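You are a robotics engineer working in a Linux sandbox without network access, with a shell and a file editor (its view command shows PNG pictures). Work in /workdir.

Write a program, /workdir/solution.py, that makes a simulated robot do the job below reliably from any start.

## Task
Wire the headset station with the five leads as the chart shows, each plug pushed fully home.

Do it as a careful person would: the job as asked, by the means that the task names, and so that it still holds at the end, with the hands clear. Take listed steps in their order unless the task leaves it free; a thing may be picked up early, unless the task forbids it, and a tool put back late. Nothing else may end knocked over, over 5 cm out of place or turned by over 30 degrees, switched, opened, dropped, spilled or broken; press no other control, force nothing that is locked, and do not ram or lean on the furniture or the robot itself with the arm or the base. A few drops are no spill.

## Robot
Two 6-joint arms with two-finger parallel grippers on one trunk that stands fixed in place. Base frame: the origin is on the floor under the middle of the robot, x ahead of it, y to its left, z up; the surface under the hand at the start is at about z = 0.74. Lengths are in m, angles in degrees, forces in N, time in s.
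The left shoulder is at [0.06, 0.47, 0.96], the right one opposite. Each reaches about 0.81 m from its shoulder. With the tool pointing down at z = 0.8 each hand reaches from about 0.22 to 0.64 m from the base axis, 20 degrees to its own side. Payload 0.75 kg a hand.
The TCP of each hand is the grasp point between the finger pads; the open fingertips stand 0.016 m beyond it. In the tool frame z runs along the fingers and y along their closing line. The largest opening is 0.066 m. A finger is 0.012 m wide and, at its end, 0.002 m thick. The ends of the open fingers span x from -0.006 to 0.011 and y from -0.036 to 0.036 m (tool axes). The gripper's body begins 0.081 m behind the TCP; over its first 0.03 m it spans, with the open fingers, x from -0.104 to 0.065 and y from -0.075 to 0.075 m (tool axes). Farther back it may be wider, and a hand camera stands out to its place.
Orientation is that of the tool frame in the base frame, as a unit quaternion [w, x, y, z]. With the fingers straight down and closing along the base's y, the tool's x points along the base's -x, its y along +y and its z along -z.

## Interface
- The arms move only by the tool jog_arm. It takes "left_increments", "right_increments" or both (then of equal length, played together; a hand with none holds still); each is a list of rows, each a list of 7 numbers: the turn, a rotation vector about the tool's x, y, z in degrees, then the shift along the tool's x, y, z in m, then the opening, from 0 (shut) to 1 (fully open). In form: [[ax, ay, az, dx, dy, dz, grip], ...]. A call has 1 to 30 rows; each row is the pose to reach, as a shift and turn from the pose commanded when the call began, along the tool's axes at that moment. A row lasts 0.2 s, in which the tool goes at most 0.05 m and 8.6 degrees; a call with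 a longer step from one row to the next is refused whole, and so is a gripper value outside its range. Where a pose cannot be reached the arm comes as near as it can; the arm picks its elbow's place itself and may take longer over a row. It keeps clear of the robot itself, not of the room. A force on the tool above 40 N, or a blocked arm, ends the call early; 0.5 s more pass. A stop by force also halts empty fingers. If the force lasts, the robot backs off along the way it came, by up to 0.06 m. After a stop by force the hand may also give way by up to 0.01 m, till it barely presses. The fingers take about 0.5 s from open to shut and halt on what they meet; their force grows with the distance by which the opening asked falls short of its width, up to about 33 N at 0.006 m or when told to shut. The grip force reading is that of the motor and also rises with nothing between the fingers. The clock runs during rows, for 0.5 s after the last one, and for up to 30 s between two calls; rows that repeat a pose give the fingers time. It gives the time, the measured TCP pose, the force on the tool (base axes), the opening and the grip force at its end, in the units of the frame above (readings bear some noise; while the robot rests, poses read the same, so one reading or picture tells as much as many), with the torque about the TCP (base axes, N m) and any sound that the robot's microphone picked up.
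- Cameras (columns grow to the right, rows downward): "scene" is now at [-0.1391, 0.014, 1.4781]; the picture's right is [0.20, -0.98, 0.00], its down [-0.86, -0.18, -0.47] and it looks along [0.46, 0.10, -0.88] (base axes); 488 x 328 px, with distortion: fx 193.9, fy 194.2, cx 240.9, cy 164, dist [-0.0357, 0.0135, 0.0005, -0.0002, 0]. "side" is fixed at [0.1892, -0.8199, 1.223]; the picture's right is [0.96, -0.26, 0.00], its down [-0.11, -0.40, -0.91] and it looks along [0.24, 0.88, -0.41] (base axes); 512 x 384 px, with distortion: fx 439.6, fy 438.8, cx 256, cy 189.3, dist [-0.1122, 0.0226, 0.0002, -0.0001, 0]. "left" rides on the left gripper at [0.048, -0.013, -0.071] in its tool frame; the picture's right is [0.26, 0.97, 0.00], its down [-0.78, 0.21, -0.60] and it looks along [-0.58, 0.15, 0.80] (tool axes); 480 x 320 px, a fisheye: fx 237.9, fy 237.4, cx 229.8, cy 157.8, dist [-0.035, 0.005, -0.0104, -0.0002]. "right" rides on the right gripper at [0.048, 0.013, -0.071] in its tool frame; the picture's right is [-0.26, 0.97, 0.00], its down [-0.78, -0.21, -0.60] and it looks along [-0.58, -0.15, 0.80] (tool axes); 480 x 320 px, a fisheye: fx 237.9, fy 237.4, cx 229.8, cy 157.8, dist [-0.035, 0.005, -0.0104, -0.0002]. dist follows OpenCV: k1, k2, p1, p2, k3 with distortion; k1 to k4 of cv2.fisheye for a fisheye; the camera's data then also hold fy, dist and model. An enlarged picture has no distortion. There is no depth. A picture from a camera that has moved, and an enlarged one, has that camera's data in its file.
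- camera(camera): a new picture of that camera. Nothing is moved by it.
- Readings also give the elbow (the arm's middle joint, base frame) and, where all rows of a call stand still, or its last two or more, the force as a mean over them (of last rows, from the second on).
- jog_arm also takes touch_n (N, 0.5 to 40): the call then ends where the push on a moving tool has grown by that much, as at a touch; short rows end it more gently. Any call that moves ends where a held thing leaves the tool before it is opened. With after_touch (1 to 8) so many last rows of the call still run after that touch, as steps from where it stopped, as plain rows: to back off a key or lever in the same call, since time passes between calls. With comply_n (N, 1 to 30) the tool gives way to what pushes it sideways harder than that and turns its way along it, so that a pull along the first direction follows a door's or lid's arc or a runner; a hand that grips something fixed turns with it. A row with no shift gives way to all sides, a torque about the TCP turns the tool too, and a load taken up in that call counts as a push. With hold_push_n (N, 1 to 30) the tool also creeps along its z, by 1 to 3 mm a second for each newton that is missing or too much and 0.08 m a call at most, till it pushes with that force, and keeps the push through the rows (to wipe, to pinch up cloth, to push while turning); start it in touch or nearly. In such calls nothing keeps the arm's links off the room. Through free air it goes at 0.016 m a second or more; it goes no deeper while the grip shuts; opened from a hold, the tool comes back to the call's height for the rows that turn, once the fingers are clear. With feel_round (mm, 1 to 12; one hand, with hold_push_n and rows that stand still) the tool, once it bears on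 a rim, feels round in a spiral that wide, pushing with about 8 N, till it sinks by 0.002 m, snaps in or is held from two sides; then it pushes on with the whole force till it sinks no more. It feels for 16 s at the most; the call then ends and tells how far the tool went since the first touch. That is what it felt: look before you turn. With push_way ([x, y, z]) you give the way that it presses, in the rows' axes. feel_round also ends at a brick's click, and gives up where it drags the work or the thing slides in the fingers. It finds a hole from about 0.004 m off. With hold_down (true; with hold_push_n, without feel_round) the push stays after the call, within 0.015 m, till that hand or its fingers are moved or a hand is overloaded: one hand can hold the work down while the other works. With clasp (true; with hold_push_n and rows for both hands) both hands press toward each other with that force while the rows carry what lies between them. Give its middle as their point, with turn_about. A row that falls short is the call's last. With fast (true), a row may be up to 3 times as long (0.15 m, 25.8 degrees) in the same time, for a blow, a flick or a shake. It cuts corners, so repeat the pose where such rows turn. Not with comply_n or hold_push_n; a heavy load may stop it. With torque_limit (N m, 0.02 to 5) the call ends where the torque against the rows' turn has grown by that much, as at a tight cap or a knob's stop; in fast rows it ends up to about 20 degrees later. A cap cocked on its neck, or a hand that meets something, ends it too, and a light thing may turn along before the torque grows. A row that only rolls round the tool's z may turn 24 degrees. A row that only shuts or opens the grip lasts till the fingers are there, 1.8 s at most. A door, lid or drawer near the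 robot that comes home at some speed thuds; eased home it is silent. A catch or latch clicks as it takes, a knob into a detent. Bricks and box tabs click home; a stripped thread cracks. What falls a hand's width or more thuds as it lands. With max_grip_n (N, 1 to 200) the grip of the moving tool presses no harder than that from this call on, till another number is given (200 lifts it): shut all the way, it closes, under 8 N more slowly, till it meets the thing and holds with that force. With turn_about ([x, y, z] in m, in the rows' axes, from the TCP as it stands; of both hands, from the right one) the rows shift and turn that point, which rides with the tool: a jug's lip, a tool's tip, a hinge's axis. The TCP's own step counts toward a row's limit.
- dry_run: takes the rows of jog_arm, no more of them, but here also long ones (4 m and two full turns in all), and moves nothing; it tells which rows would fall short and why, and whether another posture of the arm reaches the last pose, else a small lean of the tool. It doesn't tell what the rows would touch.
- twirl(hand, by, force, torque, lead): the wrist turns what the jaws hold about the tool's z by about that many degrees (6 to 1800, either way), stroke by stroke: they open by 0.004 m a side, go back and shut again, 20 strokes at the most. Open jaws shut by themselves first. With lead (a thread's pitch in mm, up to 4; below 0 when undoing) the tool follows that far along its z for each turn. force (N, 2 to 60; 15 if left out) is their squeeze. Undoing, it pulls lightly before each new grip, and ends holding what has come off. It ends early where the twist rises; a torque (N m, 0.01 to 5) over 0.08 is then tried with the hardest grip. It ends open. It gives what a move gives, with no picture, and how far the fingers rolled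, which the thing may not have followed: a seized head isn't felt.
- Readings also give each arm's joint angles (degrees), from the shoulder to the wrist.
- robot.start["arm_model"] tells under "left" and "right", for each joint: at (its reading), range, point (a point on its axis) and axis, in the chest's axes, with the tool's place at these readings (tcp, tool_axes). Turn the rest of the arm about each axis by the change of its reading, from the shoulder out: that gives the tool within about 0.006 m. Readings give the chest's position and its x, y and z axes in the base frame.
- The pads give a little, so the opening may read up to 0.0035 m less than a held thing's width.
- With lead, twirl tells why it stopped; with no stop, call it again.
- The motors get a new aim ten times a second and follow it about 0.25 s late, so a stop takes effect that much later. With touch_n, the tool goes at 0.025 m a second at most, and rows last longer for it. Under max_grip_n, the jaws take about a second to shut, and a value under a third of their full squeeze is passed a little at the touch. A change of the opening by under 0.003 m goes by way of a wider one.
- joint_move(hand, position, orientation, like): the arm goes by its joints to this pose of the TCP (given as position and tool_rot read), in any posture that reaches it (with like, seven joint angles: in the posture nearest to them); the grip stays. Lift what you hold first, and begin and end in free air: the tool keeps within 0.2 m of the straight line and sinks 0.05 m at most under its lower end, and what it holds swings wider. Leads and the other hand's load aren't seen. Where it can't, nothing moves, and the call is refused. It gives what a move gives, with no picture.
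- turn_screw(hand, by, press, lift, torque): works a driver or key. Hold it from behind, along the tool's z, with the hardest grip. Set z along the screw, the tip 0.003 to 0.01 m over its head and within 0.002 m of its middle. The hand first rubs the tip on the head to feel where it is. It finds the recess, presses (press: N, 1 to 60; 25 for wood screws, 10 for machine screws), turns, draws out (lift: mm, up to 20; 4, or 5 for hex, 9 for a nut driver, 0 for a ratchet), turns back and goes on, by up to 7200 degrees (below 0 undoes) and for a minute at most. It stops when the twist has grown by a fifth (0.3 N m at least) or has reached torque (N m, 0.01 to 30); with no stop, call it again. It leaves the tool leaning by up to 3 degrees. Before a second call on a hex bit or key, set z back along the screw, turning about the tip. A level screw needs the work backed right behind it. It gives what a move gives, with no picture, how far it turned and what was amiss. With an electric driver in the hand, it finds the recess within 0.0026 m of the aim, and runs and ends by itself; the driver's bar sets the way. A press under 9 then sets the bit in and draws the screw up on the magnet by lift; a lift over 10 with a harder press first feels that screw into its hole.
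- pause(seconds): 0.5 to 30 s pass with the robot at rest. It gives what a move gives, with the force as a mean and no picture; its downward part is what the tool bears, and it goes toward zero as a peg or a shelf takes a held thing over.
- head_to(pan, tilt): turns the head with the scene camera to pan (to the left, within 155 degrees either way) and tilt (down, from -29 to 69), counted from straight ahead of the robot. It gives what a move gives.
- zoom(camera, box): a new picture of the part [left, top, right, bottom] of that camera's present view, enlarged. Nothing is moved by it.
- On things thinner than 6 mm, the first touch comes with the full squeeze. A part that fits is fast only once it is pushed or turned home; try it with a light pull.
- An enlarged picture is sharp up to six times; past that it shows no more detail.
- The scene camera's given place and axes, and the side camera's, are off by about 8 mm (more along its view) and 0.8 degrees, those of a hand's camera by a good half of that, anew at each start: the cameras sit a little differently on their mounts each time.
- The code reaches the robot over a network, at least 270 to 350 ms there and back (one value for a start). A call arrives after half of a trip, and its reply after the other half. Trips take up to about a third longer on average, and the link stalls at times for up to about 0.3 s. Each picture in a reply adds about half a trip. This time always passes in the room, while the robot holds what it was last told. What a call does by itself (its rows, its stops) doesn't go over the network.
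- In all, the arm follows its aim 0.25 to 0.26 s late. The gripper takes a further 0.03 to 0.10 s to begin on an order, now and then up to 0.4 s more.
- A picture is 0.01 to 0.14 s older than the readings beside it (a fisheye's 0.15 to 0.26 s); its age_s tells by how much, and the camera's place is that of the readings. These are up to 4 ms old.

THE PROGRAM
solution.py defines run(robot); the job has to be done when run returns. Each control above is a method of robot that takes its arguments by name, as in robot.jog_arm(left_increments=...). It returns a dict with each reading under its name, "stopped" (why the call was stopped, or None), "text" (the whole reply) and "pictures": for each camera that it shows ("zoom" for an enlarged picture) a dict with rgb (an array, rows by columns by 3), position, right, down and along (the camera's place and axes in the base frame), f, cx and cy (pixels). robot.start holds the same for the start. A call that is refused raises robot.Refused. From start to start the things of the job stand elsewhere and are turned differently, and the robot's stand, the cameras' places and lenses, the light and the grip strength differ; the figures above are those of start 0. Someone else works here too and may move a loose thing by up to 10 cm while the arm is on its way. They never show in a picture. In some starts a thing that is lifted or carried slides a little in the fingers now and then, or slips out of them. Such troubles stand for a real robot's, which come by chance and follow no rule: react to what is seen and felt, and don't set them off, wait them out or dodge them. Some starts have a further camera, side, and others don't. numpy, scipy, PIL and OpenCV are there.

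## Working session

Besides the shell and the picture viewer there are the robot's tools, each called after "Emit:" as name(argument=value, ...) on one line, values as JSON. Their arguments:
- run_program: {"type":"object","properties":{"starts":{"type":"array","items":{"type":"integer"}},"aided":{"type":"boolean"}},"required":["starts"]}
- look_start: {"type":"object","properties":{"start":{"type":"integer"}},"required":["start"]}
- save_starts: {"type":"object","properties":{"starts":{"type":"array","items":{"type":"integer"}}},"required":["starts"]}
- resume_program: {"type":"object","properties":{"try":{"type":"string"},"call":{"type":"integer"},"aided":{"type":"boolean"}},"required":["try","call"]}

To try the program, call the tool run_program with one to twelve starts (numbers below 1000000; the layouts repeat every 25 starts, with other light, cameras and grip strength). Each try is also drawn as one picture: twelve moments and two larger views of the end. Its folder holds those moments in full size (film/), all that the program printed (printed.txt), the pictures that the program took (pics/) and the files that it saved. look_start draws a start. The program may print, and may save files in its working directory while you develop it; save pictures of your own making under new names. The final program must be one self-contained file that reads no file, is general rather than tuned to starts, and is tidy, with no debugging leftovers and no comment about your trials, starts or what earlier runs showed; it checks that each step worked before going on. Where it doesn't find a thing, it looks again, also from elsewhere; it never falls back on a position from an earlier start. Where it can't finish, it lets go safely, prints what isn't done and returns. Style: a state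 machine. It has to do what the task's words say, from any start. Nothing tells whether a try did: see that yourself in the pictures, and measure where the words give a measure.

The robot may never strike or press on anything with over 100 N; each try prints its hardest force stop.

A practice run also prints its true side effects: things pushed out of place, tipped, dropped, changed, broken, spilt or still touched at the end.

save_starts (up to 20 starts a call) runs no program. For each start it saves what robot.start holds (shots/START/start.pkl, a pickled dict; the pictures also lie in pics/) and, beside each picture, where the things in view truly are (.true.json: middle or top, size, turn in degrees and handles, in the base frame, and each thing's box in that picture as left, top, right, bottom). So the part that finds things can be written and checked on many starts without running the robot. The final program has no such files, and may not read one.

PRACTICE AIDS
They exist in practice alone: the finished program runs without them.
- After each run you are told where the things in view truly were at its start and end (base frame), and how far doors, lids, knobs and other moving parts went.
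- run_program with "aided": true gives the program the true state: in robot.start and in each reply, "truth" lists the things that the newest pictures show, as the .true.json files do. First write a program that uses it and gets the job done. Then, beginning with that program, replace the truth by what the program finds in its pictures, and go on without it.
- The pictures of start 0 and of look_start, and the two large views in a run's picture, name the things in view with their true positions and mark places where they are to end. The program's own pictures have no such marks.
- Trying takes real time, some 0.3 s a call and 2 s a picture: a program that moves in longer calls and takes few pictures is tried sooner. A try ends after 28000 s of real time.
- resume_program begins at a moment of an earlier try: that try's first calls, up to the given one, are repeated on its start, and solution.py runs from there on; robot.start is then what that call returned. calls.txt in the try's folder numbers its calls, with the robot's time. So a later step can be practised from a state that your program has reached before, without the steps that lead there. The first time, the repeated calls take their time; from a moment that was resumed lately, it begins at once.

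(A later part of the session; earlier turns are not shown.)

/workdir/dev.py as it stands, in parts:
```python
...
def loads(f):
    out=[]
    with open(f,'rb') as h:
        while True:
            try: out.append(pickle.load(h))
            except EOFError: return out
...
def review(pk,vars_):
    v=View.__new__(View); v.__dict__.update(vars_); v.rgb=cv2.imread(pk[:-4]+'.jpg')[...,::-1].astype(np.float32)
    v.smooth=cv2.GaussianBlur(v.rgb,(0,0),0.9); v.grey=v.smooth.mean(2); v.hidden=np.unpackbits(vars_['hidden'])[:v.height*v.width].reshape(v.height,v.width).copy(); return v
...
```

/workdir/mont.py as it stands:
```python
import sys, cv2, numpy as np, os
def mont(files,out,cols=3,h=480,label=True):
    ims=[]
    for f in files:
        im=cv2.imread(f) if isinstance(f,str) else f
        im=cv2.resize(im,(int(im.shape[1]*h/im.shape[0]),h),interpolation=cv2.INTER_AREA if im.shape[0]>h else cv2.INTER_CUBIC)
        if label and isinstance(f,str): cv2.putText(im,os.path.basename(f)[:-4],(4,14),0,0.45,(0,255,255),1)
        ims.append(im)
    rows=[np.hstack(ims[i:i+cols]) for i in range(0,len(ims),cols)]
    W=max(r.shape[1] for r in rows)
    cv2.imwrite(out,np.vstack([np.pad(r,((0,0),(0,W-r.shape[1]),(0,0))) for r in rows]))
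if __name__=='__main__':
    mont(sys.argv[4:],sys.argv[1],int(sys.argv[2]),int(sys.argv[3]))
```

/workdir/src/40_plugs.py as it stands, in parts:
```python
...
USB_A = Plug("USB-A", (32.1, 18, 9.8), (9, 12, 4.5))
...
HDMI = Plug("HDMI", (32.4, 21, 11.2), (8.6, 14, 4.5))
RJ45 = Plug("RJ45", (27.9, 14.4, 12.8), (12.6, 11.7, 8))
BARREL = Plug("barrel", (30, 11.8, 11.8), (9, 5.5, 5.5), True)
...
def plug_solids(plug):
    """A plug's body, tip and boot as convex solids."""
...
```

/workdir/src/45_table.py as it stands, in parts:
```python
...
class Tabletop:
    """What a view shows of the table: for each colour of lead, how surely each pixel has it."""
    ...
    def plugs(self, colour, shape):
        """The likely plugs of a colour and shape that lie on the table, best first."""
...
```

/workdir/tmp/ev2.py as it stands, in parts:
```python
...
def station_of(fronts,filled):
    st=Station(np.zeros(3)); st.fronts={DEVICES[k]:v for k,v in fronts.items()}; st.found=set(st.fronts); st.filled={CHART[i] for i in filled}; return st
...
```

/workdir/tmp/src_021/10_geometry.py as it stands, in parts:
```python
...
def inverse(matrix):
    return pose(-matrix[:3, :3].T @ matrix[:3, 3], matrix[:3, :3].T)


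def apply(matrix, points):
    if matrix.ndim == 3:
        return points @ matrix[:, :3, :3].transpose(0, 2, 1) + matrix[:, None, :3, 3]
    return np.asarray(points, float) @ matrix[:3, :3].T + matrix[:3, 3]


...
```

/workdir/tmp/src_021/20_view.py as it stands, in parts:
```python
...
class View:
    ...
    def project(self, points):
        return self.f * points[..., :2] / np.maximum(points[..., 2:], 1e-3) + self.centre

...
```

```bash
cd /workdir && sed -n 1,290p src/70_wiring.py
```

```text
# ---------------------------------------------------------------------------------------------
# The job, as a state machine: each state returns the next one
# ---------------------------------------------------------------------------------------------

COLOURS = ("white", "yellow", "black", "red", "blue")
CRUISE = 0.86             # height of an empty hand's TCP on its way
CARRY = 0.812             # the same with a plug
PATIENCE = 12             # setbacks before a socket is given up
MOST_FAULTS = 6           # refused calls and the like, before the job is given up
NUDGES = ((0, 0), (0, 1.2), (1.6, 0), (0, -1.6), (-1.6, 0))     # outward and up, in mm, push after push
FORCES = (8, 13, 18, 23, 28)      # N, one after the other till the plug snaps home
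LOOSE_GAP = 1.8           # mm between a plug's body and the front from which it is not fully home


def parking(side):
    return aim([0.25, 0.45 * SIDE[side], 1.0], 0, 10)


class Wiring:
    def __init__(self, robot):
        self.robot = robot
        self.hands = {side: Hand(robot, side) for side in SIDE}
        self.head = self.station = self.planner = None
        self.setbacks = Counter()                 # for each socket
        self.relays = Counter()                   # for each socket: how often its plug was put down on the way
        self.evictions = Counter()                # and how often it has made way for another lead
        self.begun = set()                        # colours
        self.mirages = []                         # plugs that a hand has looked for in vain
        self.unchecked = set()                    # filled sockets that are yet to be looked at
        self.doubted = set()                      # those of them whose plug may have been heard to come loose
        self.socket = self.lying = self.plan = None
        self.make_way = ()                        # the leads whose loops the plug is to be put clear of
        self.held = None                          # the pose of the plug in the tool frame
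        self.sighted = None                       # which hand has last measured which socket
        self.changes = self.pushes = 0            # of plan, and with the plug now held
        self.faults = 0

    def run(self):
        state = self.calibrate
        while state is not None and self.faults < MOST_FAULTS + 2:
            try:
                state = state()
            except (self.robot.Refused, ValueError, cv2.error) as fault:
                print(f"Fault in state {state.__name__}: {fault}")
                self.faults += 1
                state = self.recover
        for socket in CHART:
            if self.station is None or socket not in self.station.filled:
                print(f"Not done: {socket}.")

    # ----- helpers

    @property
    def hand(self):
        return self.hands[self.plan.hold.side]

    def park(self, *sides):
        for side in sides:
            hand = self.hands[side]
            if distance(hand.pose, parking(side)) > 0.03:
                hand.travel(parking(side), CRUISE, 0.045)

    def use(self, side):
        """One hand, with the other out of its way."""
        self.park(*(other for other in SIDE if other != side))
        return self.hands[side]

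    def setback(self, what):
        self.setbacks[self.socket] += 1
        print(f"{self.socket}: {what}")

    def open_sockets(self, colour=None):
        return [socket for socket in CHART if socket not in self.station.filled and socket.device in self.station.found
                and self.setbacks[socket] < PATIENCE and colour in (None, socket.colour)]

    def loose_plugs(self, colour):
        """For the open sockets of one lead, the plugs that the latest views of the table show for them."""
        ends = self.open_sockets(colour)
        seen = {plug: distinct([lying for table in self.planner.tables for shape in plug.shapes() for lying in table.plugs(colour, shape)
                                if all(lying.apart(mirage) > 12 * MM for mirage in self.mirages)])[:4]
                for plug in {socket.plug for socket in ends}}
        pairings = [{socket: lying for socket, lying in zip(ends, choice) if lying}
                    for choice in itertools.product(*(seen[socket.plug] + [None] for socket in ends))]
        best = max((pairing for pairing in pairings if len(distinct(pairing.values())) == len(pairing)),
                   key=lambda pairing: sum(lying.score for lying in pairing.values()))
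        return dict(zip(best, sorted(best.values(), key=lambda lying: -lying.middle[1]))) if len(seen) == 1 else best

    def make_plan(self, socket, lying, picks, make_way, keep=None):
        """The best plan for a plug that lies there, or None. A plan to keep wins where it is nearly as good."""
        plans = self.planner.plans(socket, lying, picks, make_way)
        for plan in plans:
            kept = keep is not None and (plan.hold.side, plan.spot is None) == (keep.hold.side, keep.spot is None)
            plan.cost += (plan.spot is not None) * (0.6 + self.relays[socket]) - 0.5 * kept
        return min(plans, key=lambda plan: plan.cost, default=None)

    def see_front(self, hand, device, port, sure, size):
        """Looks at a port and measures the front it is in. Returns the view and the fit, None if there is none."""
        front = self.station.fronts[device]
        view = hand.look(apply(front, [0, port.y * MM, 0.004]), size)
        seated = [inverse(view.pose) @ self.station.home(socket) for socket in self.station.filled if socket.device == device]
        with view.hiding([apply(home, box(*envelope(HDMI).T)) for home in seated], view.f / 60):
            fit = fit_face(view, device, port, inverse(view.pose) @ front, sure)
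        if fit is not None:
            at_port = pose([0, port.y * MM, 0])
            measured = levelled(hand.set_upright(fit) @ at_port)
            if device in self.station.found:
                trust = 1 / (1 + (fit.sigma[5] / math.radians(0.7)) ** 2)
                measured = pose(measured[:3, 3], turn("z", heading(front) + trust * (heading(measured) - heading(front))))
            self.station.locate(device, measured @ inverse(at_port))
            view.pose = hand.pose @ hand.mount
        return view, fit

    def see_lying(self, shapes, size, within):
        """Measures the plug near where it is thought to lie. Returns what the view shows of the table, or None."""
        colour, thought = self.socket.colour, self.lying
        table = Tabletop(self.hand.look(thought.middle, size), self.station, 0.2)

        def rank(lying):
            return lying.score - 5 * lying.apart(thought)

        guesses = [thought] if len(shapes) == 1 else []
        for shape in shapes:
            guesses += sorted((lying for lying in table.plugs(colour, shape) if lying.apart(thought) < within), key=rank)[-3:]
        found = table.measure(colour, guesses, rank) if guesses else None
        if found is None or found.score < 0.5:
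            return None
        self.lying = found
        return table

    def see_socket(self):
        """Measures the socket past the plug in the fingers. Returns the view."""
        socket, hand = self.socket, self.hand
        view = hand.look(apply(hand.pose @ self.held, [-0.004, 0, 0]), 170)
        with view.hiding([apply(inverse(hand.mount) @ self.held, solid) for solid in plug_solids(socket.plug)], view.f / 70):
            place = fit_port(view, socket.device, socket.port, inverse(view.pose) @ self.station.fronts[socket.device])
        if place is not None:
            shift = apply(view.pose, place) - self.station.home(socket)[:3, 3]
            self.station.fronts[socket.device] = pose(shift) @ self.station.fronts[socket.device]
        return view

    def tip(self):
        """The end of the held plug, in mm: into the socket, to its left, and above it."""
        return apply(inverse(self.station.home(self.socket)) @ self.hand.pose @ self.held, [self.socket.plug.tip[0] * MM, 0, 0]) / MM

    def workable(self, held):
        """The plug's pose in the fingers, swivelled by as little as the arm needs to bring it home; or None."""
        socket, end = self.socket, ahead(self.socket.plug.tip[0])
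        for pitch in (0, -2, 2, -4, 4):
            option = held @ end @ pose(rotation=turn("y", pitch)) @ inverse(end)
            tool = self.station.home(socket) @ ahead(1) @ inverse(option)
            if self.planner.pose_cost(self.hand.side, tool, socket.plug.body[1] + 10, socket) < math.inf:
                return option
        return None

    def draw_back(self, depth):
        """Takes the held plug straight back, till its end is no deeper than that."""
        excess = self.tip()[0] - depth
        if excess > 2:
            self.hand.move(pose(-excess * MM * self.station.home(self.socket)[:3, 0]) @ self.hand.pose, 0.004, False)

    def tool_for(self, depth, left=0.0, above=0.0):
        """The tool's pose that puts the end of the held plug there."""
        return self.station.home(self.socket) @ pose(np.array([depth - self.socket.plug.tip[0], left, above]) * MM) @ inverse(self.held)

    def let_go(self):
        """Opens the fingers a little and lifts them clear."""
        hand = self.hand
        hand.grip(max(hand.opening, hand.width + 9 * MM))
        hand.move(up(22) @ hand.pose @ up(-12), 0.008, False)
        self.held = None

    def miss(self, what):
        """A grasp has failed: another hold is to be preferred there."""
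        self.setback(what)
        self.planner.failed.append((self.lying, self.plan.hold))
        self.let_go()
        return self.survey

    # ----- states

    def calibrate(self):
        """Each hand finds out where its camera sits, from a view of its fingers against the table."""
        for side, hand in self.hands.items():
            hand.opening = FULL_OPENING
            hand.swing_to(parking(side))
            for x, y in ((0.31, 0.42), (0.36, 0.47), (0.33, 0.3)):
                hand.travel(aim([x, y * SIDE[side], 0.84], 0, -5), CRUISE)
                view = hand.look(hand.pose[:3, 3], 300)
                view.hidden[:] = 0
                mount = fit_mount(view, hand.mount, hand.width)
                if mount is not None:
                    hand.mount = mount
                    break
            self.park(side)
        return self.find_devices

    def find_devices(self):
        """The head finds the row; the hands measure each front in it."""
        for pan, tilt in ((0, 48), (0, 42), (12, 52), (-12, 52)):
            self.head = Head(self.robot, pan, tilt)
            middle = find_link_unit(self.head.wide)
            if middle is not None:
                break
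        else:
            return self.finish
        self.station = Station(middle)
        self.planner = Planner(self.station)
        link, row = DEVICES["link unit"], list(DEVICES.values())
        for device in [row[index] for index in ((2, 1, 0, 3, 4) if middle[1] > 0 else (2, 3, 4, 1, 0))] * 2:
            port = device.ports[len(device.ports) // 2]
            for shift in ((0, 0, 0), (-0.02, 0.03, 0.01), (-0.02, -0.03, 0.01), (-0.04, 0, 0.03)):
                if device not in self.station.found:
                    side, tool = self.planner.viewpoint(apply(self.station.fronts[device], [-0.01, port.y * MM, 0.01]) + shift)
                    hand = self.use(side)
                    hand.travel(tool, CRUISE)
                    self.see_front(hand, device, port, False, 250)
        if link in self.station.found:
            self.head.align(middle, apply(self.station.fronts[link], case(link).mean(axis=0)))
        return self.survey

    def survey(self):
        """With both hands out of the picture, the head looks over the table."""
        popped = any("pop" in hand.heard for hand in self.hands.values())
        for hand in self.hands.values():
            hand.heard.clear()
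        if popped:
            self.unchecked |= self.station.filled
            self.doubted |= self.station.filled
        if popped or not self.open_sockets():
            return self.inspect
        self.park(*SIDE)
        y = self.station.fronts[DEVICES["link unit"]][1, 3]
        self.planner.tables = [Tabletop(self.head.look([0.41, y + shift, TABLE], 0.62), self.station, 0.275) for shift in (0.24, -0.24)]
        return self.choose

    def choose(self):
        """Picks the next plug: one of the lead whose turn it is, or one that this lead's loop would cover."""
        colours = [colour for colour in COLOURS if self.open_sockets(colour)]
        loose = {socket: lying for colour in colours for socket, lying in self.loose_plugs(colour).items()}
        order = self.planner.lead_order(colours, loose)
        first = min(order, key=lambda colour: (sum(self.setbacks[socket] for socket in self.open_sockets(colour)) // 5,
                                               colour not in self.begun))
        in_the_way = {socket: (first, *order[:order.index(socket.colour)]) for socket, lying in loose.items()
                      if socket.colour != first and not {first, socket.colour} & self.begun and lying.score > 0.5
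                      and self.planner.covering(first, lying.middle) > 0.4 and self.evictions[socket] + self.setbacks[socket] < 2}
        for wanted in (in_the_way, {socket: () for socket in loose if socket.colour == first}):
            jobs = []
            for socket, make_way in wanted.items():
                lying, other = loose[socket], loose.get(partner(socket))
                plan = self.make_plan(socket, lying, self.planner.picks(lying, self.planner.tables), make_way)
                if plan is not None:
                    goal = plan.spot if make_way else self.station.home(socket)
                    crosses = other is not None and (other.middle - lying.middle)[1] * (goal[1, 3] - other.middle[1]) > 0
                    jobs.append((min(plan.cost, 1 + plan.cost / 3) + 2 * crosses + 0.7 * self.setbacks[socket], socket, plan))
            if jobs:
                _, self.socket, self.plan = min(jobs, key=lambda job: job[0])
                self.lying, self.make_way, self.changes = loose[self.socket], wanted[self.socket], 0
                return self.sight_socket
        self.socket = self.open_sockets(first)[0]
        return self.search

    def search(self):
        """No plug is in sight, or none can be taken: the hands look over the table from above."""
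        self.setback("no plug to be had in the views so far")
        if self.setbacks[self.socket] % 2 == 0:
            self.mirages = []
        middle = self.station.fronts[DEVICES["link unit"]][1, 3]
        self.planner.tables = []
        for y in middle + np.arange(0.39, -0.4, -0.13):
            hand = self.use("left" if y > 0 else "right")
            hand.opening = FULL_OPENING
            hand.travel(aim([0.33 + 0.04 * (self.setbacks[self.socket] % 3), y, 0.92], 0, 0), CRUISE)
            self.planner.tables.append(Tabletop(hand.look([0.37, y, TABLE], 290), self.station, 0.2))
        return self.choose if self.open_sockets() else self.inspect

    def sight_socket(self):
        """The open hand measures the socket from the posture in which it will bring the plug."""
        socket, hold = self.socket, self.plan.hold
        hand = self.use(hold.side)
        if self.plan.spot is not None or self.sighted == (hold.side, socket):
            return self.sight_plug
        hand.opening = 0.05
        for shift in ((-0.035, 0, 0.022), (-0.05, 0, 0.04)):
            hand.travel(pose(shift) @ self.station.home(socket) @ hold.tool(socket.plug), CRUISE)
            if any(self.see_front(hand, socket.device, socket.port, sure, 200)[1] for sure in (True, False)):
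                self.sighted = (hold.side, socket)
                return self.sight_plug
        self.setback("the socket can't be made out")
        return self.survey
```

```bash
cd /workdir && sed -n 290,530p src/70_wiring.py; cat src/90_run.py
```

```text
    def sight_plug(self):
        """From above the plug the hand measures how it lies, and the plan is made again for that."""
        hand, before = self.hand, (self.socket, self.plan.hold.side, self.plan.spot is None)
        steepness = (12, 0, 21)[self.setbacks[self.socket] % 3]
        tools = {tilt: up(70) @ levelled(self.lying.pose) @ Hold(hand.side, tilt, 0.55).tool(self.lying.shape) for tilt in TILTS}
        hand.opening = 0.06
        hand.travel(tools[min(tools, key=lambda tilt: self.planner.pose_cost(hand.side, tools[tilt], 60) + abs(tilt - steepness) / 20)], CRUISE)
        sockets = {shape: socket for socket in self.open_sockets(self.socket.colour) + [self.socket] for shape in socket.plug.shapes()}
        table = self.see_lying(list(sockets), 240, 0.12)
        if table is None:
            self.mirages.append(self.lying)
            self.setback("no such plug where it seemed to lie")
            return self.survey
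        self.socket = sockets[self.lying.shape]
        plan = self.make_plan(self.socket, self.lying, self.planner.picks(self.lying, [table]), self.make_way, self.plan)
        if plan is None:
            self.setback("the plug can't be reached")
            return self.survey
        self.plan = plan
        if before == (self.socket, plan.hold.side, plan.spot is None) or plan.hold.side == hand.side and plan.spot is not None:
            return self.grasp
        self.changes += 1
        if self.changes < 3:
            return self.sight_socket
        self.setback("no plan holds from one look to the next")
        return self.survey

    def grasp(self):
        """A last look from close above; then the fingers go down on both sides of the plug and shut."""
        shape, hand, hold = self.lying.shape, self.hand, self.plan.hold
        hand.opening = (shape.body[1] + 26) * MM
        above = up(27) @ levelled(self.lying.pose) @ Hold(hold.side, hold.tilt, max(hold.back, 0.55)).tool(shape)
        if distance(hand.pose, above) > 0.08 or np.abs(backward(hold.side, above) - hand.joints).max() > 35:
            hand.travel(above, CRUISE)
        else:
            hand.move(above, 0.012)
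        table = self.see_lying([shape], 170, 0.02)
        if table is None:
            return self.miss("the plug is no longer to be seen")
        (right, _), (left, _) = finger_gaps(table, self.lying, hold.back)
        hand.opening = (right + left) * MM
        goal = self.lying.pose @ pose([0, (left - right) / 2 * MM, 0]) @ hold.tool(shape)
        hand.follow(line(hand.pose, up(16) @ goal, 0.006) + line(up(16) @ goal, up(11) @ goal, 0.003))
        for _ in range(2):
            hand.move(goal, 0.004, False)
            if (hand.pose - goal)[2, 3] < 1.2 * MM:
                break
        if (hand.pose - goal)[2, 3] > 7 * MM:
            return self.miss("the fingers don't get down beside the plug")
        held = squared(inverse(hand.pose) @ self.lying.pose)
        hand.grip(0, 5)
        width = hand.width / MM + 1
        felt = min(self.socket.plug.shapes(), key=lambda shape: abs(shape.body[1] - width)) if hold.back < 1 else shape
        if not (abs(felt.body[1] - width) < 1.3 if hold.back < 1 else 3 < width < 10):
            return self.miss("the fingers have not shut on the plug alone")
        if felt != shape:
            self.lying.shape = felt
            self.plan = self.make_plan(self.socket, self.lying, {hold: 0}, self.make_way) or self.plan
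        if not self.make_way:
            self.begun.add(self.socket.colour)
        self.held, self.pushes = held, 0
        return self.lift

    def lift(self):
        """Draws the plug back from under what may lie on it and from the devices, and raises it."""
        hand = self.hand
        raised = up(5) @ hand.pose
        drawn = pose(-0.03 * levelled(raised @ self.held)[:3, 0]) @ raised
        if self.planner.pose_cost(hand.side, drawn, 20) == math.inf:
            drawn = raised
        in_lane = up(12) @ pose([min(self.station.lane() - (drawn @ self.held)[0, 3], 0), 0, 0]) @ drawn
        hand.follow(line(hand.pose, raised, 0.003) + line(raised, drawn, 0.008) + line(drawn, in_lane, 0.01), False)
        return self.carry if self.plan.spot is None else self.put_down

    def put_down(self):
        """Carries the plug to its spot on the table and lets it go there."""
        hand, tool = self.hand, self.plan.spot @ self.plan.hold.tool(self.lying.shape)
        hand.travel(up(12) @ tool, CARRY, 0.022)
        hand.move(up(1.5) @ tool, 0.003, False)
        self.let_go()
        (self.evictions if self.make_way else self.relays)[self.socket] += 1
        self.setbacks[self.socket] += self.relays[self.socket] > 2
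        self.mirages = []
        return self.survey

    def carry(self):
        """Brings the plug before its socket."""
        self.hand.travel(self.tool_for(-40, 0, 4), CARRY, 0.022)
        return self.align

    def align(self):
        """The camera measures the plug in the fingers from a little way off, and the socket from closer."""
        socket, hand = self.socket, self.hand
        self.draw_back(-36)
        hand.settle()
        hand.move(self.tool_for(-24), 0.004)
        if abs(hand.width / MM + 1 - socket.plug.body[1]) > 2.5:
            self.setback("the plug has slipped in the fingers")
            if hand.width > 2 * MM:
                return self.give_back
            self.let_go()
            return self.survey
        view = self.see_socket()
        with view.hiding([apply(inverse(view.pose) @ self.station.home(socket), port_marks(socket.port))], 2):
            fit = fit_held(view, socket.plug, inverse(hand.mount), self.held)
        held = self.workable(self.held if fit is None else hand.mount @ fit.pose)
        if held is None or fit is None and self.pushes > 0:
            self.setback("the plug has swivelled in the fingers")
            return self.give_back
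        self.held = held
        marks = apply(self.station.fronts[socket.device], face_edges(socket.device).points)

        def in_sight(left):
            return view.visible(view.project(apply(inverse(self.tool_for(-11, left) @ hand.mount), marks))).sum()

        hand.move(self.tool_for(-11, max((0, 4, -4, 8, -8), key=lambda left: min(in_sight(left), 90))), 0.003)
        self.see_socket()
        return self.push

    def push(self):
        """Enters the tip lightly; if it goes in, pushes on till the plug snaps home."""
        hand, length = self.hand, self.socket.plug.tip[0]
        outward, above = NUDGES[self.pushes]
        offset = np.array([(outward + 1.6 * math.sin(math.radians(hand.joints[0]))) * SIDE[hand.side], above + 1.2])
        self.pushes += 1
        for left_over in (2, 1, 0):
            hand.move(self.tool_for(-2, *offset), 0.003)
            if not left_over or np.linalg.norm(self.tip()[1:] - offset) < 1:
                break
            hand.move(self.tool_for(-13, *offset), 0.004)
        depths, heard = [], len(hand.heard)

        def latched():
            return hand.heard[heard:][-1:] == ["snap"]

        for depth in (4.5, 7):
            hand.move(self.tool_for(depth, *offset), 0.002, False)
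            depths.append(self.tip()[0])
        if depths[1] > 2.5 or depths[1] - depths[0] > 0.8:
            entry = self.tip()[1:]
            for newtons in FORCES:
                drift = self.tip()[1:] - entry
                if not latched() and not hand.adrift and np.linalg.norm(drift) < 4:
                    hand.press(self.tool_for(length, *(entry - drift)), self.station.home(self.socket), newtons)
        if latched():
            return self.release
        if self.pushes < len(NUDGES):
            return self.align
        self.setback("the plug doesn't go in")
        self.planner.refused.append((self.socket, self.plan.hold))
        return self.give_back

    def give_back(self):
        """The plug is put down, to be taken anew."""
        socket, hand, planner = self.socket, self.hand, self.planner
        self.draw_back(-45)
        self.lying, self.sighted = Lying(socket.plug, hand.pose @ self.held, 1.0), None
        spots, costs = planner.spots(socket, self.lying)
        plan = planner.relay(socket.plug, {self.plan.hold: 0}, spots, costs + planner.onward(socket, spots, planner.seatings(socket)))
        self.plan = plan or Plan(0, self.plan.hold, spots[costs.argmin()])
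        return self.put_down

    def release(self):
        """Eases the push and lets the seated plug go."""
        self.hand.follow([ahead(1) @ self.hand.pose], False)
        self.let_go()
        self.station.filled.add(self.socket)
        self.unchecked.add(self.socket)
        self.doubted.discard(self.socket)
        self.mirages = []
        return self.survey

    def inspect(self):
        """Looks, at one socket after the other, whether the plug's body lies against the front."""
        if not self.unchecked:
            return self.survey if self.open_sockets() else self.finish
        socket = self.socket = max(self.unchecked, key=lambda socket: self.station.home(socket)[1, 3])
        self.unchecked.remove(socket)
        gaps = []
        for shift in ((0, 0, 0), (-0.01, 0.02, 0.005), (-0.01, -0.02, 0.005)):
            side, tool = self.planner.viewpoint(apply(self.station.home(socket), [0.005, 0, -0.008]) + shift)
            hand = self.use(side)
            hand.opening = 0.06
            hand.travel(tool, CRUISE - 0.03)
            view, face = self.see_front(hand, socket.device, socket.port, True, 190)
            gap = None if face is None else seated_gap(view, socket.plug, face.pose @ pose([0, socket.port.y * MM, 0]))
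            if gap is not None and gap < LOOSE_GAP:
                self.doubted.discard(socket)
                return self.inspect
            gaps += [] if gap is None else [gap]
        if gaps:
            self.lying = Lying(socket.plug, self.station.home(socket) @ ahead(-np.median(gaps)), 1.0)
            return self.take_out
        if socket in self.doubted:
            self.setback("the plug is not in its socket")
            self.station.filled.remove(socket)
        return self.inspect

    def take_out(self):
        """Grips a plug that is not fully home, to draw it out and push it in anew."""
        socket, seatings = self.socket, self.planner.seatings(self.socket)
        self.setback("the plug is not fully home")
        if self.setbacks[socket] >= PATIENCE or not seatings:
            self.station.filled.remove(socket)
            return self.inspect
        self.plan = Plan(0, min(seatings, key=lambda hold: seatings[hold] + hold.cost), None)
        hand, tool = self.use(self.plan.hold.side), self.plan.hold.tool(socket.plug)
        in_socket = inverse(self.station.home(socket)) @ self.lying.pose
        hand.opening = 0.05
        hand.travel(pose([-0.02, 0, 0.035]) @ self.lying.pose @ tool, CRUISE)
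        self.see_front(hand, socket.device, socket.port, True, 200)
        placed = self.station.home(socket) @ in_socket
        hand.opening = (socket.plug.body[1] + 12) * MM
        hand.follow(line(hand.pose, up(20) @ placed @ tool, 0.008) + line(up(20) @ placed @ tool, placed @ tool, 0.004), False)
        self.held, self.pushes, self.make_way = squared(inverse(hand.pose) @ placed), 0, ()
        hand.grip(0, 5)
        self.station.filled.remove(socket)
        return self.align

    def recover(self):
        """After a fault, what is held is set down where it is, and the work is taken up afresh."""
        if self.held is not None:
            self.draw_back(-45)
            lowest = apply(self.hand.pose @ self.held, box(*envelope(self.socket.plug).T))[:, 2].min()
            self.hand.move(pose([0, 0, TABLE + 2 * MM - lowest]) @ self.hand.pose, 0.004, False)
            self.let_go()
        if self.faults >= MOST_FAULTS:
            return self.finish
        return self.survey if self.station is not None and self.station.found else self.calibrate

    def finish(self):
        """Takes the hands clear."""
        self.park(*SIDE)
        return None


def run(robot):
    Wiring(robot).run()
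```

```bash
cd /workdir && cat tmp/ev2.py; echo ------; cat xlib5.py; echo ------; cat exp_std.py; cat mkexp.sh; cat dev.py
```

```text
# evaluate the plug finder on recorded head/search views
import sys; sys.path.insert(0,'/workdir')
from dev import *
from types import SimpleNamespace as NS
def station_of(fronts,filled):
    st=Station(np.zeros(3)); st.fronts={DEVICES[k]:v for k,v in fronts.items()}; st.found=set(st.fronts); st.filled={CHART[i] for i in filled}; return st
def groups(pat):
    G=[]; last=None
    for f,v,a,t in records(pat,'table'):
        kind=f.split('_')[-1][:-4]
        if kind not in('survey','search'): last=None; continue
        n=int(f.split('/')[-1][:3]); key=(f.split('/')[-3],kind)
        if last!=(key,n-1) or kind=='survey' and len(G[-1])==2: G.append([])
        G[-1].append((f,v,a,t)); last=(key,n)
    return G
def run(pats,colours,show=True):
    res=[]; seen=set()
    for pat in pats:
      for g in groups(pat):
        st=station_of(*g[0][2][:2]); T={(t['name'],tuple(t['centre'])):t for r in g for t in (r[3] or []) if 'plug' in t['name'] and t['centre'][2]<0.762}
        tabs=None
        for c in colours:
            tr=[np.array(t['centre']) for t in T.values() if t['name'].startswith(c)]
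            ends=[s for s in CHART if s.colour==c and s not in st.filled]
            key=(g[0][0].split('/')[-3],g[0][0][-10:],c,tuple(np.round(np.concatenate(tr+[[0]])*200)),len([s for s in st.filled if s.colour in('white','red')]) if c=='black' else 0)
            if not ends or key in seen: continue
            seen.add(key); tabs=tabs or [Tabletop(review(f,v),st,a[2]) for f,v,a,t in g]
            W=Wiring.__new__(Wiring); W.station=st; W.setbacks=Counter(); W.mirages=[]; W.planner=NS(tables=tabs)
            L=list(W.loose_plugs(c).values()); d=[min([np.linalg.norm((l.middle-t)[:2]) for t in tr]+[1])/MM for l in L]
            ok=len(L)==len(ends) and max(d)<26
            res.append((ok,min([l.score for l in L]+[1])))
            if show and (not ok or res[-1][1]<0.6): print('OK ' if ok else 'BAD',g[0][0][14:-4],c,' '.join('%s(%.0f %.0f %.0f %.2f d%.0f)'%('*'*l.shape.tipped,*l.middle[:2]/MM,heading(l.pose),l.score,x) for l,x in zip(L,d)),'true',[tuple(int(x) for x in t[:2]*1000) for t in tr])
    print(len(res),'bad',sum(not r[0] for r in res),'low',sum(r[1]<0.6 for r in res if r[0]))
if __name__=='__main__': run(sys.argv[1].split(','),sys.argv[2].split(','))
------


# ======================= dev logging =======================
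import pickle, os, time, sys
np.set_printoptions(precision=1,suppress=True,linewidth=200)
def six(T): return step_of(T)/spread(1,1)
def say(*a):
    with open('out.txt','a') as f: print(*a,file=f)
_print=print
def print(*a,**k):
    if 'file' not in k: say('!!',*a)
    _print(*a,**k)
G={}
class Spy:
    def __init__(s,robot): s.r=robot; s.start=robot.start; s.Refused=robot.Refused; s.n=0; s.calls=0; s.truth=robot.start.get('truth'); s.last=robot.start; s.tag=''; s.fn=None
    def __getattr__(s,name):
        f=getattr(s.r,name)
        def call(**kw):
            r=f(**kw); s.calls+=1
            if name=='zoom':
                s.n+=1; os.makedirs('v',exist_ok=True); s.truth=r.get('truth'); s.fn=f'v/{s.n:03d}_{kw["camera"][0]}_{s.tag}'; s.pic=r['pictures']['zoom']
                cv2.imwrite(s.fn+'.jpg',s.pic['rgb'][:,:,::-1],[1,96]); G['over']=None
            elif 'left_position' in r: s.last=r
            ex=[l for l in r['text'].split('\n') if 'heard' in l or 'reach' in l or 'stop' in l and not l.startswith('stops so')]
            if ex or r.get('stopped'): say('   >>',s.calls,name,r.get('stopped'),ex)
            return r
        return call
def overlay(view,P,col):
    R=G['R']
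    if G.get('over') is None: G['over']=np.clip(view.rgb*1.4,0,255).astype(np.uint8)[...,::-1].copy()
    for u,w in view.project(P):
        if abs(u)<5000 and abs(w)<5000: cv2.circle(G['over'],(int(u*16),int(w*16)),8,col,-1,cv2.LINE_AA,4)
    cv2.imwrite(R.fn+'_o.jpg',G['over'],[1,92])
def keep(name,view,*args):
    v={k:x for k,x in vars(view).items() if k not in('rgb','smooth','grey','hidden')}; v['hidden']=np.packbits(view.hidden>0)
    with open(G['R'].fn+'.pkl','ab') as f: pickle.dump((name,v,[getattr(a,'name',getattr(a,'label',a)) for a in args],G['R'].truth),f)
def wrap(name,after):
    f=globals()[name]
    def g(*a,**k):
        r=f(*a,**k)
        try: after(r,*a,**k)
        except Exception as e: say('logfail',name,repr(e))
        return r
    globals()[name]=g
def _face(r,view,device,port,starts,expected,sigma):
    keep('face',view,device,port,expected,sigma); at=pose([0,port.y*MM,0])
    say('     face',G['R'].n,device.name,port.label,'%.2f'%r.share,r.count,'d',six(inverse(expected@at)@r.pose@at),'sg',r.sigma/spread(1,1),'at',six(view.pose@r.pose@at)); overlay(view,apply(r.pose,face_edges(device).points[::2]),(0,255,0))
wrap('fit_round_port',_face)
def _best(r,fits): G['best']=r
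wrap('best_fit',_best)
def _pl(r,*a): G['best']=r
wrap('fit_plug',_pl)
def near_truth(plug,P):
    T=[t for t in (G['R'].truth or []) if 'plug' in t['name']]
    if not T: return ''
    m=apply(P,[(plug.tip[0]-BOOT[0]-plug.body[0])/2*MM,0,0]); t=min(T,key=lambda t:np.linalg.norm(m-t['centre']))
    return f"true {t['name']} d{(m-t['centre'])/MM} yaw {wrapped(heading(P)-t['yaw']-90):.0f} tilt {t['tilt']}"
def _see_lying(f):
    def g(W,shapes,size,within):
        G['meas']=[]; thought=W.lying; t=f(W,shapes,size,within); R=G['R']; view=G['table'].view
        keep('lying2',view,W.socket.colour,[(x.name,x.tipped) for x in shapes],(thought.shape.name,thought.shape.tipped,thought.pose),within)
        l=W.lying
        say('     lying',R.n,'OK' if t else 'NO',l.shape.name+'*'*l.shape.tipped,'%.2f'%l.score,six(l.pose),near_truth(l.shape,l.pose),'|',' '.join('%s%s:%.2f>%.2f'%(m.shape.name,'*'*m.shape.tipped,a.score,m.score) for a,m in G['meas']))
        for m in ([l] if t else [m for _,m in G['meas']]):
            P=inverse(view.pose)@m.pose; overlay(view,apply(P,plug_edges(view,m.shape,P).points),(255,0,255) if t else (0,0,255))
        return t
    return g
Wiring.see_lying=_see_lying(Wiring.see_lying)
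_measure=Tabletop.measure
def measure(s,colour,guesses,rank):
    r=_measure(s,colour,guesses,rank); G['meas'].append((max(guesses,key=lambda g:g.score),r)); return r
Tabletop.measure=measure
_tinit=Tabletop.__init__
def tinit(s,view,station,nearest):
    _tinit(s,view,station,nearest); G['table']=s; s.fn=G['R'].fn
    keep('table',view,{d.name:f for d,f in station.fronts.items()},[CHART.index(k) for k in station.filled],nearest)
Tabletop.__init__=tinit
_loose=Wiring.loose_plugs
def loose_plugs(W,colour):
    r=_loose(W,colour); say('     loose',colour,' '.join('%s%s(%.0f %.0f %.0f %.2f)'%(l.shape.name,'*'*l.shape.tipped,*l.middle[:2]/MM,heading(l.pose),l.score) for l in r.values())); return r
Wiring.loose_plugs=loose_plugs
_order=Planner.lead_order
def lead_order(s,colours,loose):
    r=_order(s,colours,loose); say('     order',r); return r
Planner.lead_order=lead_order
_tip=Wiring.tip
def tip(W):
    r=_tip(W)
    if G['R'].tag=='push' and G.get('lasttip')!=G['R'].calls: say('       tip',G['R'].calls,r,'F',np.array(G['R'].last[W.hand.side+'_wrist_force'])); G['lasttip']=G['R'].calls
    return r
Wiring.tip=tip
def _held(r,view,plug,tool,held):
    f=G['best']; keep('held',view,plug,tool,held); say('     held',G['R'].n,plug.name,'%.2f'%f.share,f.count,'d',six(inverse(tool@held)@f.pose),'sg',f.sigma/spread(1,1),'OK' if r is not None else 'NO'); overlay(view,apply(f.pose,plug_edges(view,plug,f.pose).points),(255,0,255))
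wrap('fit_held',_held)
def _gap(r,view,plug,home):
    f=G['best']; keep('gap',view,plug,home); say('     gap',G['R'].n,plug.name,'%.2f'%f.share,f.count,six(inverse(home)@f.pose),r); overlay(view,apply(f.pose,plug_edges(view,plug,f.pose).points),(255,0,255))
wrap('seated_gap',_gap)
wrap('fit_mount',lambda r,view,told,width: say('     mount',None if r is None else (r-told)[:3,3]/MM))
wrap('finger_gaps',lambda r,t,*a: say('     gaps',np.round(r,2).tolist()) if G['R'].tag=='grasp' else None)
_follow=Arm.follow
def follow(s,path,free=True,bend=0.0):
    d=_follow(s,path,free,bend)
    if G['R'].tag in G.get('verbose',('grasp','put_down','take_out')): say('       move',G['R'].calls,s.side[0],'err',(s.pose-path[-1])[:3,3]/MM,six(inverse(path[-1])@s.pose)[3:],'F',np.array(G['R'].last[s.side+'_wrist_force']),'w %.1f'%(s.width/MM))
    return d
Arm.follow=follow
def snapshot(W,name):
    def strip(o): return {k:v for k,v in vars(o).items() if k not in('robot','hands','head','tables','wide')}
    def enc(x):
        if isinstance(x,Socket): return ('#S',CHART.index(x))
        if isinstance(x,Device): return ('#D',x.name)
        if isinstance(x,Plug): return ('#P',x.name,x.tipped)
        if isinstance(x,Planner): return ('#O','Planner',enc(dict(failed=x.failed,refused=x.refused,tables=[])))
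        if isinstance(x,(Station,Plan,Hold,Lying)): return ('#O',type(x).__name__,enc(vars(x)))
        if isinstance(x,dict): return ('#d',type(x).__name__,[(enc(k),enc(v)) for k,v in x.items()])
        if isinstance(x,(list,tuple,set)): return ('#l',type(x).__name__,[enc(v) for v in x])
        return x
    os.makedirs('s',exist_ok=True)
    pickle.dump(dict(W=enc(strip(W)),H={h:enc(strip(a)) for h,a in W.hands.items()},head=None if W.head is None else W.head.pose,calls=W.robot.calls,n=W.robot.n,state=name),open(f's/{W.robot.calls}.pkl','wb'))
def dec(x):
    if not(isinstance(x,tuple) and x and isinstance(x[0],str) and x[0][:1]=='#'): return x
    if x[0]=='#S': return CHART[x[1]]
    if x[0]=='#D': return DEVICES[x[1]]
    if x[0]=='#P': return {p.name:p for p in(USB_A,USB_C,HDMI,RJ45,BARREL)}[x[1]].shapes()[x[2]]
    if x[0]=='#O': o=object.__new__(globals()[x[1]]); o.__dict__.update(dec(x[2])); return o
    if x[0]=='#d': return {'dict':dict,'Counter':Counter}[x[1]]({dec(k):dec(v) for k,v in x[2]})
    return {'list':list,'tuple':tuple,'set':set}[x[1]](dec(v) for v in x[2])
def restore(R,f,cls=None):
    d=pickle.load(open(f,'rb')); s0=pickle.load(open(os.path.dirname(f)+'/start.pkl','rb')); R.start=s0
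    W=(cls or Wiring)(R); W.__dict__.update(dec(d['W']))
    for h in SIDE: W.hands[h].__dict__.update(dec(d['H'][h]))
    if W.planner: W.planner.station=W.station
    if d['head'] is not None: W.head=Head.__new__(Head); W.head.robot=R; W.head.pose=d['head']
    R.calls=d['calls']; R.n=d['n']; return W,getattr(W,d['state'])
def traced(W,state,stop=lambda W,name:False):
    R=W.robot; t0=time.time(); os.makedirs('s',exist_ok=True); pickle.dump(R.start,open('s/start.pkl','wb'))
    while state is not None:
        name=state.__name__; R.tag=name; snapshot(W,name)
        if stop(W,name): break
        info=''
        if name in('sight_socket','grasp'): info=f"{W.socket} {W.plan.hold} cost {W.plan.cost:.2f} spot {None if W.plan.spot is None else W.plan.spot[:2,3]/MM} lying {W.lying.pose[:3,3]/MM} {heading(W.lying.pose):.0f}{' TIPPED'*W.lying.shape.tipped}{' WAY '+W.make_way[0] if W.make_way else ''}"
        say(f'[{R.calls} t{R.last["clock"]:.0f} r{time.time()-t0:.0f}]',name,info)
        try: state=state()
        except Exception:
            import traceback; say('!! CRASH',traceback.format_exc()); raise
    say('END',R.calls,R.last['clock'],time.time()-t0)
def begin(robot):
    R=G['R']=Spy(robot); return R
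_play=Arm.play
def play(s,poses):
    d=_play(s,poses); r=G['R'].last
    with open('moves.pkl','ab') as f: pickle.dump(dict(call=G['R'].calls,tag=G['R'].tag,side=s.side,ok=d,cmd=backward(s.side,s.command),q=s.joints,F=r[s.side+'_wrist_force'],M=r[s.side+'_moment'],mean=r.get(s.side+'_mean force')),f)
    return d
Arm.play=play
------
def run(robot):
    W=Wiring(begin(robot)); traced(W,W.calibrate,lambda W,n:n=='survey' and sum(W.setbacks.values())>=10)
cat src/*.py xlib5.py exp.py > solution.py
import glob,pickle,time,sys,os
for _f in sorted(glob.glob('/workdir/src/*.py')): exec(compile(open(_f).read(),_f,'exec'))
from mont import mont
np.set_printoptions(precision=2,suppress=True,linewidth=200)
def load(f): return pickle.load(open(f,'rb'))
def six(T): return step_of(T)/spread(1,1)
def bgr(v,gain=1.4): return np.clip(v.rgb*gain,0,255).astype(np.uint8)[...,::-1].copy()
def draw(im,v,P,col=(0,255,0),k=1):
    for u,w in v.project(P):
        if abs(u)<5000 and abs(w)<5000: cv2.circle(im,(int(((u+.5)*k-.5)*16),int(((w+.5)*k-.5)*16)),8,col,-1,cv2.LINE_AA,4)
def loads(f):
    out=[]
    with open(f,'rb') as h:
        while True:
            try: out.append(pickle.load(h))
            except EOFError: return out
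PLUGS={p.name:p for p in (USB_A,USB_C,HDMI,RJ45,BARREL)}
def review(pk,vars_):
    v=View.__new__(View); v.__dict__.update(vars_); v.rgb=cv2.imread(pk[:-4]+'.jpg')[...,::-1].astype(np.float32)
    v.smooth=cv2.GaussianBlur(v.rgb,(0,0),0.9); v.grey=v.smooth.mean(2); v.hidden=np.unpackbits(vars_['hidden'])[:v.height*v.width].reshape(v.height,v.width).copy(); return v
def records(pat,kind):
    for f in sorted(glob.glob(f'/workdir/runs/{pat}/v/*.pkl')):
        for name,v,args,truth in loads(f):
            if name==kind: yield f,v,args,truth
def crop(im,view,P,half=90,k=2):
    u,w=view.project(P); u=int(np.clip(u,half,view.width-half)); w=int(np.clip(w,half,view.height-half))
    return im[(w-half)*k:(w+half)*k,(u-half)*k:(u+half)*k]
def show_lying(view,l,label='',gain=1.8,half=100):
    im=cv2.resize(bgr(view,gain),None,fx=2,fy=2,interpolation=cv2.INTER_CUBIC); P=inverse(view.pose)@l.pose
    draw(im,view,apply(P,plug_edges(view,l.shape,P).points),(255,0,255),2)
    im=crop(im,view,apply(inverse(view.pose),l.middle),half).copy(); cv2.putText(im,label,(4,14),0,0.5,(0,255,255),1); return im
```

```bash
cd /workdir && time python3 tmp/ev2.py '023*' black 2>&1 | tail -50
```

```text
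OK  023_start1/v/061_s_survey black (473 273 -12 0.59 d7) (470 247 -18 0.61 d9) true [(479, 269), (477, 241)]
OK  023_start1/v/068_s_survey black (473 275 -12 0.58 d8) (470 247 -18 0.60 d9) true [(479, 269), (477, 241)]
BAD 023_start2/v/042_s_survey black (413 43 6 0.60 d12) (356 33 -84 0.62 d66) true [(423, 50), (422, 26)]
OK  023_start2/v/057_s_survey black (415 29 -12 0.67 d13) (409 9 0 0.54 d13) true [(426, 35), (421, 13)]
BAD 023_start2/v/072_s_survey black (495 207 0 0.67 d12) (516 79 -102 0.53 d113) true [(503, 216), (531, 191)]
BAD 023_start2/v/079_s_survey black (481 235 12 0.65 d17) (516 82 -102 0.53 d142) true [(493, 248), (509, 223)]
OK  023_start2/v/091_l_search black *(502 231 0 0.48 d10) (517 205 -12 0.58 d20) true [(497, 249), (508, 223)]
OK  023_start2/v/117_s_survey black *(477 242 6 0.65 d22) (490 222 12 0.53 d18) true [(497, 249), (508, 223)]
BAD 023_start7/v/038_s_survey black (379 72 -96 0.63 d111) (516 -275 -96 0.58 d353) true [(486, 102), (492, 77)]
BAD 023_start7/v/045_s_survey black (482 84 12 0.55 d13) (516 -279 -102 0.55 d356) true [(491, 101), (492, 76)]
BAD 023_start7/v/052_s_survey black (513 251 102 0.58 d150) (482 86 12 0.56 d14) true [(491, 102), (492, 76)]
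BAD 023_start7/v/059_s_survey black (517 245 120 0.62 d145) (517 -280 -96 0.55 d357) true [(491, 102), (492, 76)]
BAD 023_start7/v/064_l_search black (488 92 18 0.59 d11) *(391 39 102 0.66 d108) true [(491, 102), (492, 76)]
BAD 023_start7/v/093_s_survey black (514 -79 -114 0.56 d156) (516 -278 -102 0.58 d355) true [(493, 102), (492, 76)]
BAD 023_start7/v/100_s_survey black (485 85 12 0.77 d13) (516 -74 -102 0.59 d153) true [(495, 102), (496, 78)]
BAD 023_start7/v/104_s_survey black (516 -74 -102 0.61 d167) (346 -83 -108 0.71 d9) true [(509, 93), (350, -91)]
BAD 023_start7/v/111_s_survey black (516 -279 -102 0.62 d370) true [(510, 91)]
BAD 023_start7/v/113_l_search black *(322 28 12 0.64 d199) true [(510, 91)]
29 bad 13 low 5
real	1m45.300s
user	1m36.704s
sys	0m9.709s
```

```bash
cd /workdir && ls runs/023_start7/v | grep -E "^(038|039|052|053|059|060|064|065|066|067)" | head -30; python3 mont.py tmp/m1.png 2 520 runs/023_start7/v/038_s_survey.jpg runs/023_start7/v/059_s_survey.jpg runs/023_start2/v/042_s_survey.jpg runs/023_start2/v/072_s_survey.jpg
```

```text
038_s_survey.jpg
038_s_survey.pkl
039_s_survey.jpg
039_s_survey.pkl
052_s_survey.jpg
052_s_survey.pkl
053_s_survey.jpg
053_s_survey.pkl
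059_s_survey.jpg
059_s_survey.pkl
060_s_survey.jpg
060_s_survey.pkl
064_l_search.jpg
064_l_search.pkl
065_l_search.jpg
065_l_search.pkl
066_l_search.jpg
066_l_search.pkl
067_r_search.jpg
067_r_search.pkl
```

View /workdir/tmp/m1.png

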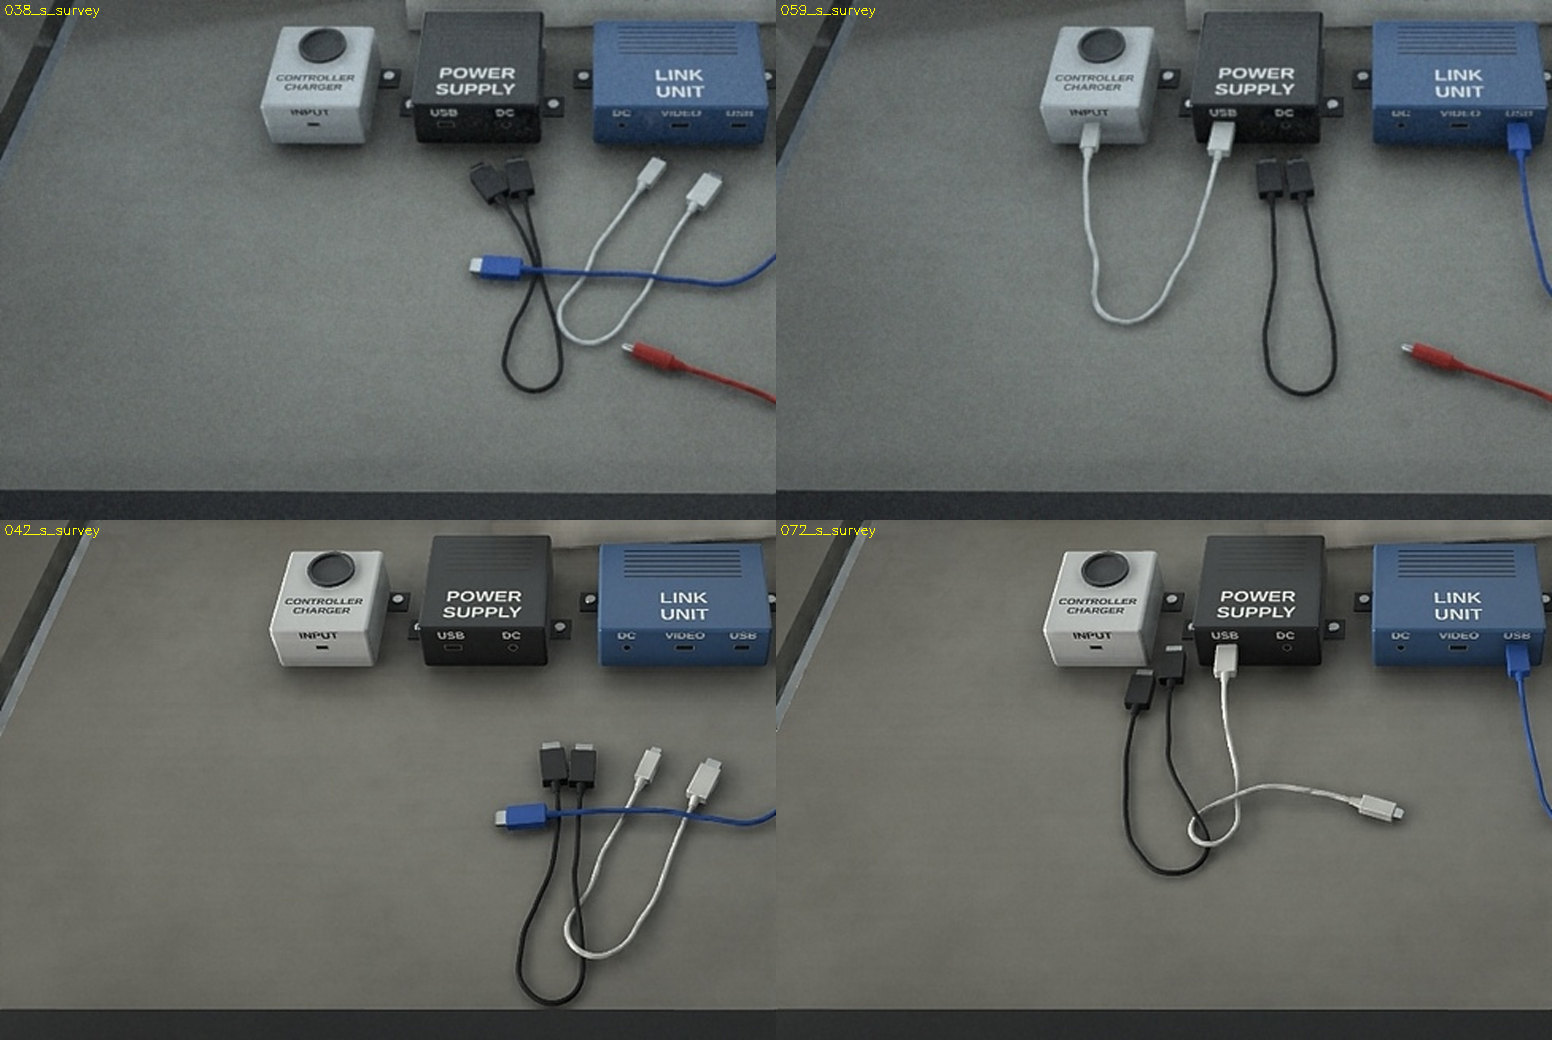

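```bash
cd /workdir && cat > tmp/t1.py <<'E'
import sys; sys.path.insert(0,'/workdir'); sys.path.insert(0,'/workdir/tmp')
from dev import *
from ev2 import station_of
ims=[]
for fn in sys.argv[2:]:
    for name,v,a,t in loads(fn+'.pkl'):
        if name=='table':
            view=review(fn+'.pkl',v); st=station_of(*a[:2]); T=Tabletop(view,st,a[2])
            tint=T.tint(sys.argv[1])
            im=cv2.applyColorMap(np.clip(tint*85,0,255).astype(np.uint8),cv2.COLORMAP_INFERNO)
            im=cv2.resize(im,None,fx=2,fy=2,interpolation=cv2.INTER_NEAREST)
            shape={'black':HDMI,'white':USB_A,'blue':USB_A,'red':BARREL,'yellow':RJ45}[sys.argv[1]]
            for l in T.plugs(sys.argv[1],shape)[:6]:
                P=inverse(view.pose)@l.pose; 
                for s in plug_solids(shape)[:1]:
                    p=view.project(apply(P,s))*2; cv2.polylines(im,[cv2.convexHull(p.astype(np.int32))],True,(0,255,0),1)
                u,w=view.project(P[:3,3])*2; cv2.putText(im,'%.2f'%l.score,(int(u),int(w)),0,0.45,(255,255,255),1)
            ims.append(cv2.resize(im,(800,int(800*im.shape[0]/im.shape[1]))))
            break
h=max(i.shape[0] for i in ims); ims=[np.pad(i,((0,h-i.shape[0]),(0,0),(0,0))) for i in ims]
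if len(ims)%2: ims.append(0*ims[0])
cv2.imwrite('/workdir/tmp/m1.png',np.vstack([np.hstack(ims[i:i+2]) for i in range(0,len(ims),2)]))
E
python3 tmp/t1.py black runs/023_start7/v/038_s_survey runs/023_start7/v/059_s_survey runs/023_start2/v/042_s_survey runs/023_start2/v/072_s_survey
```

```text
(no output)
```

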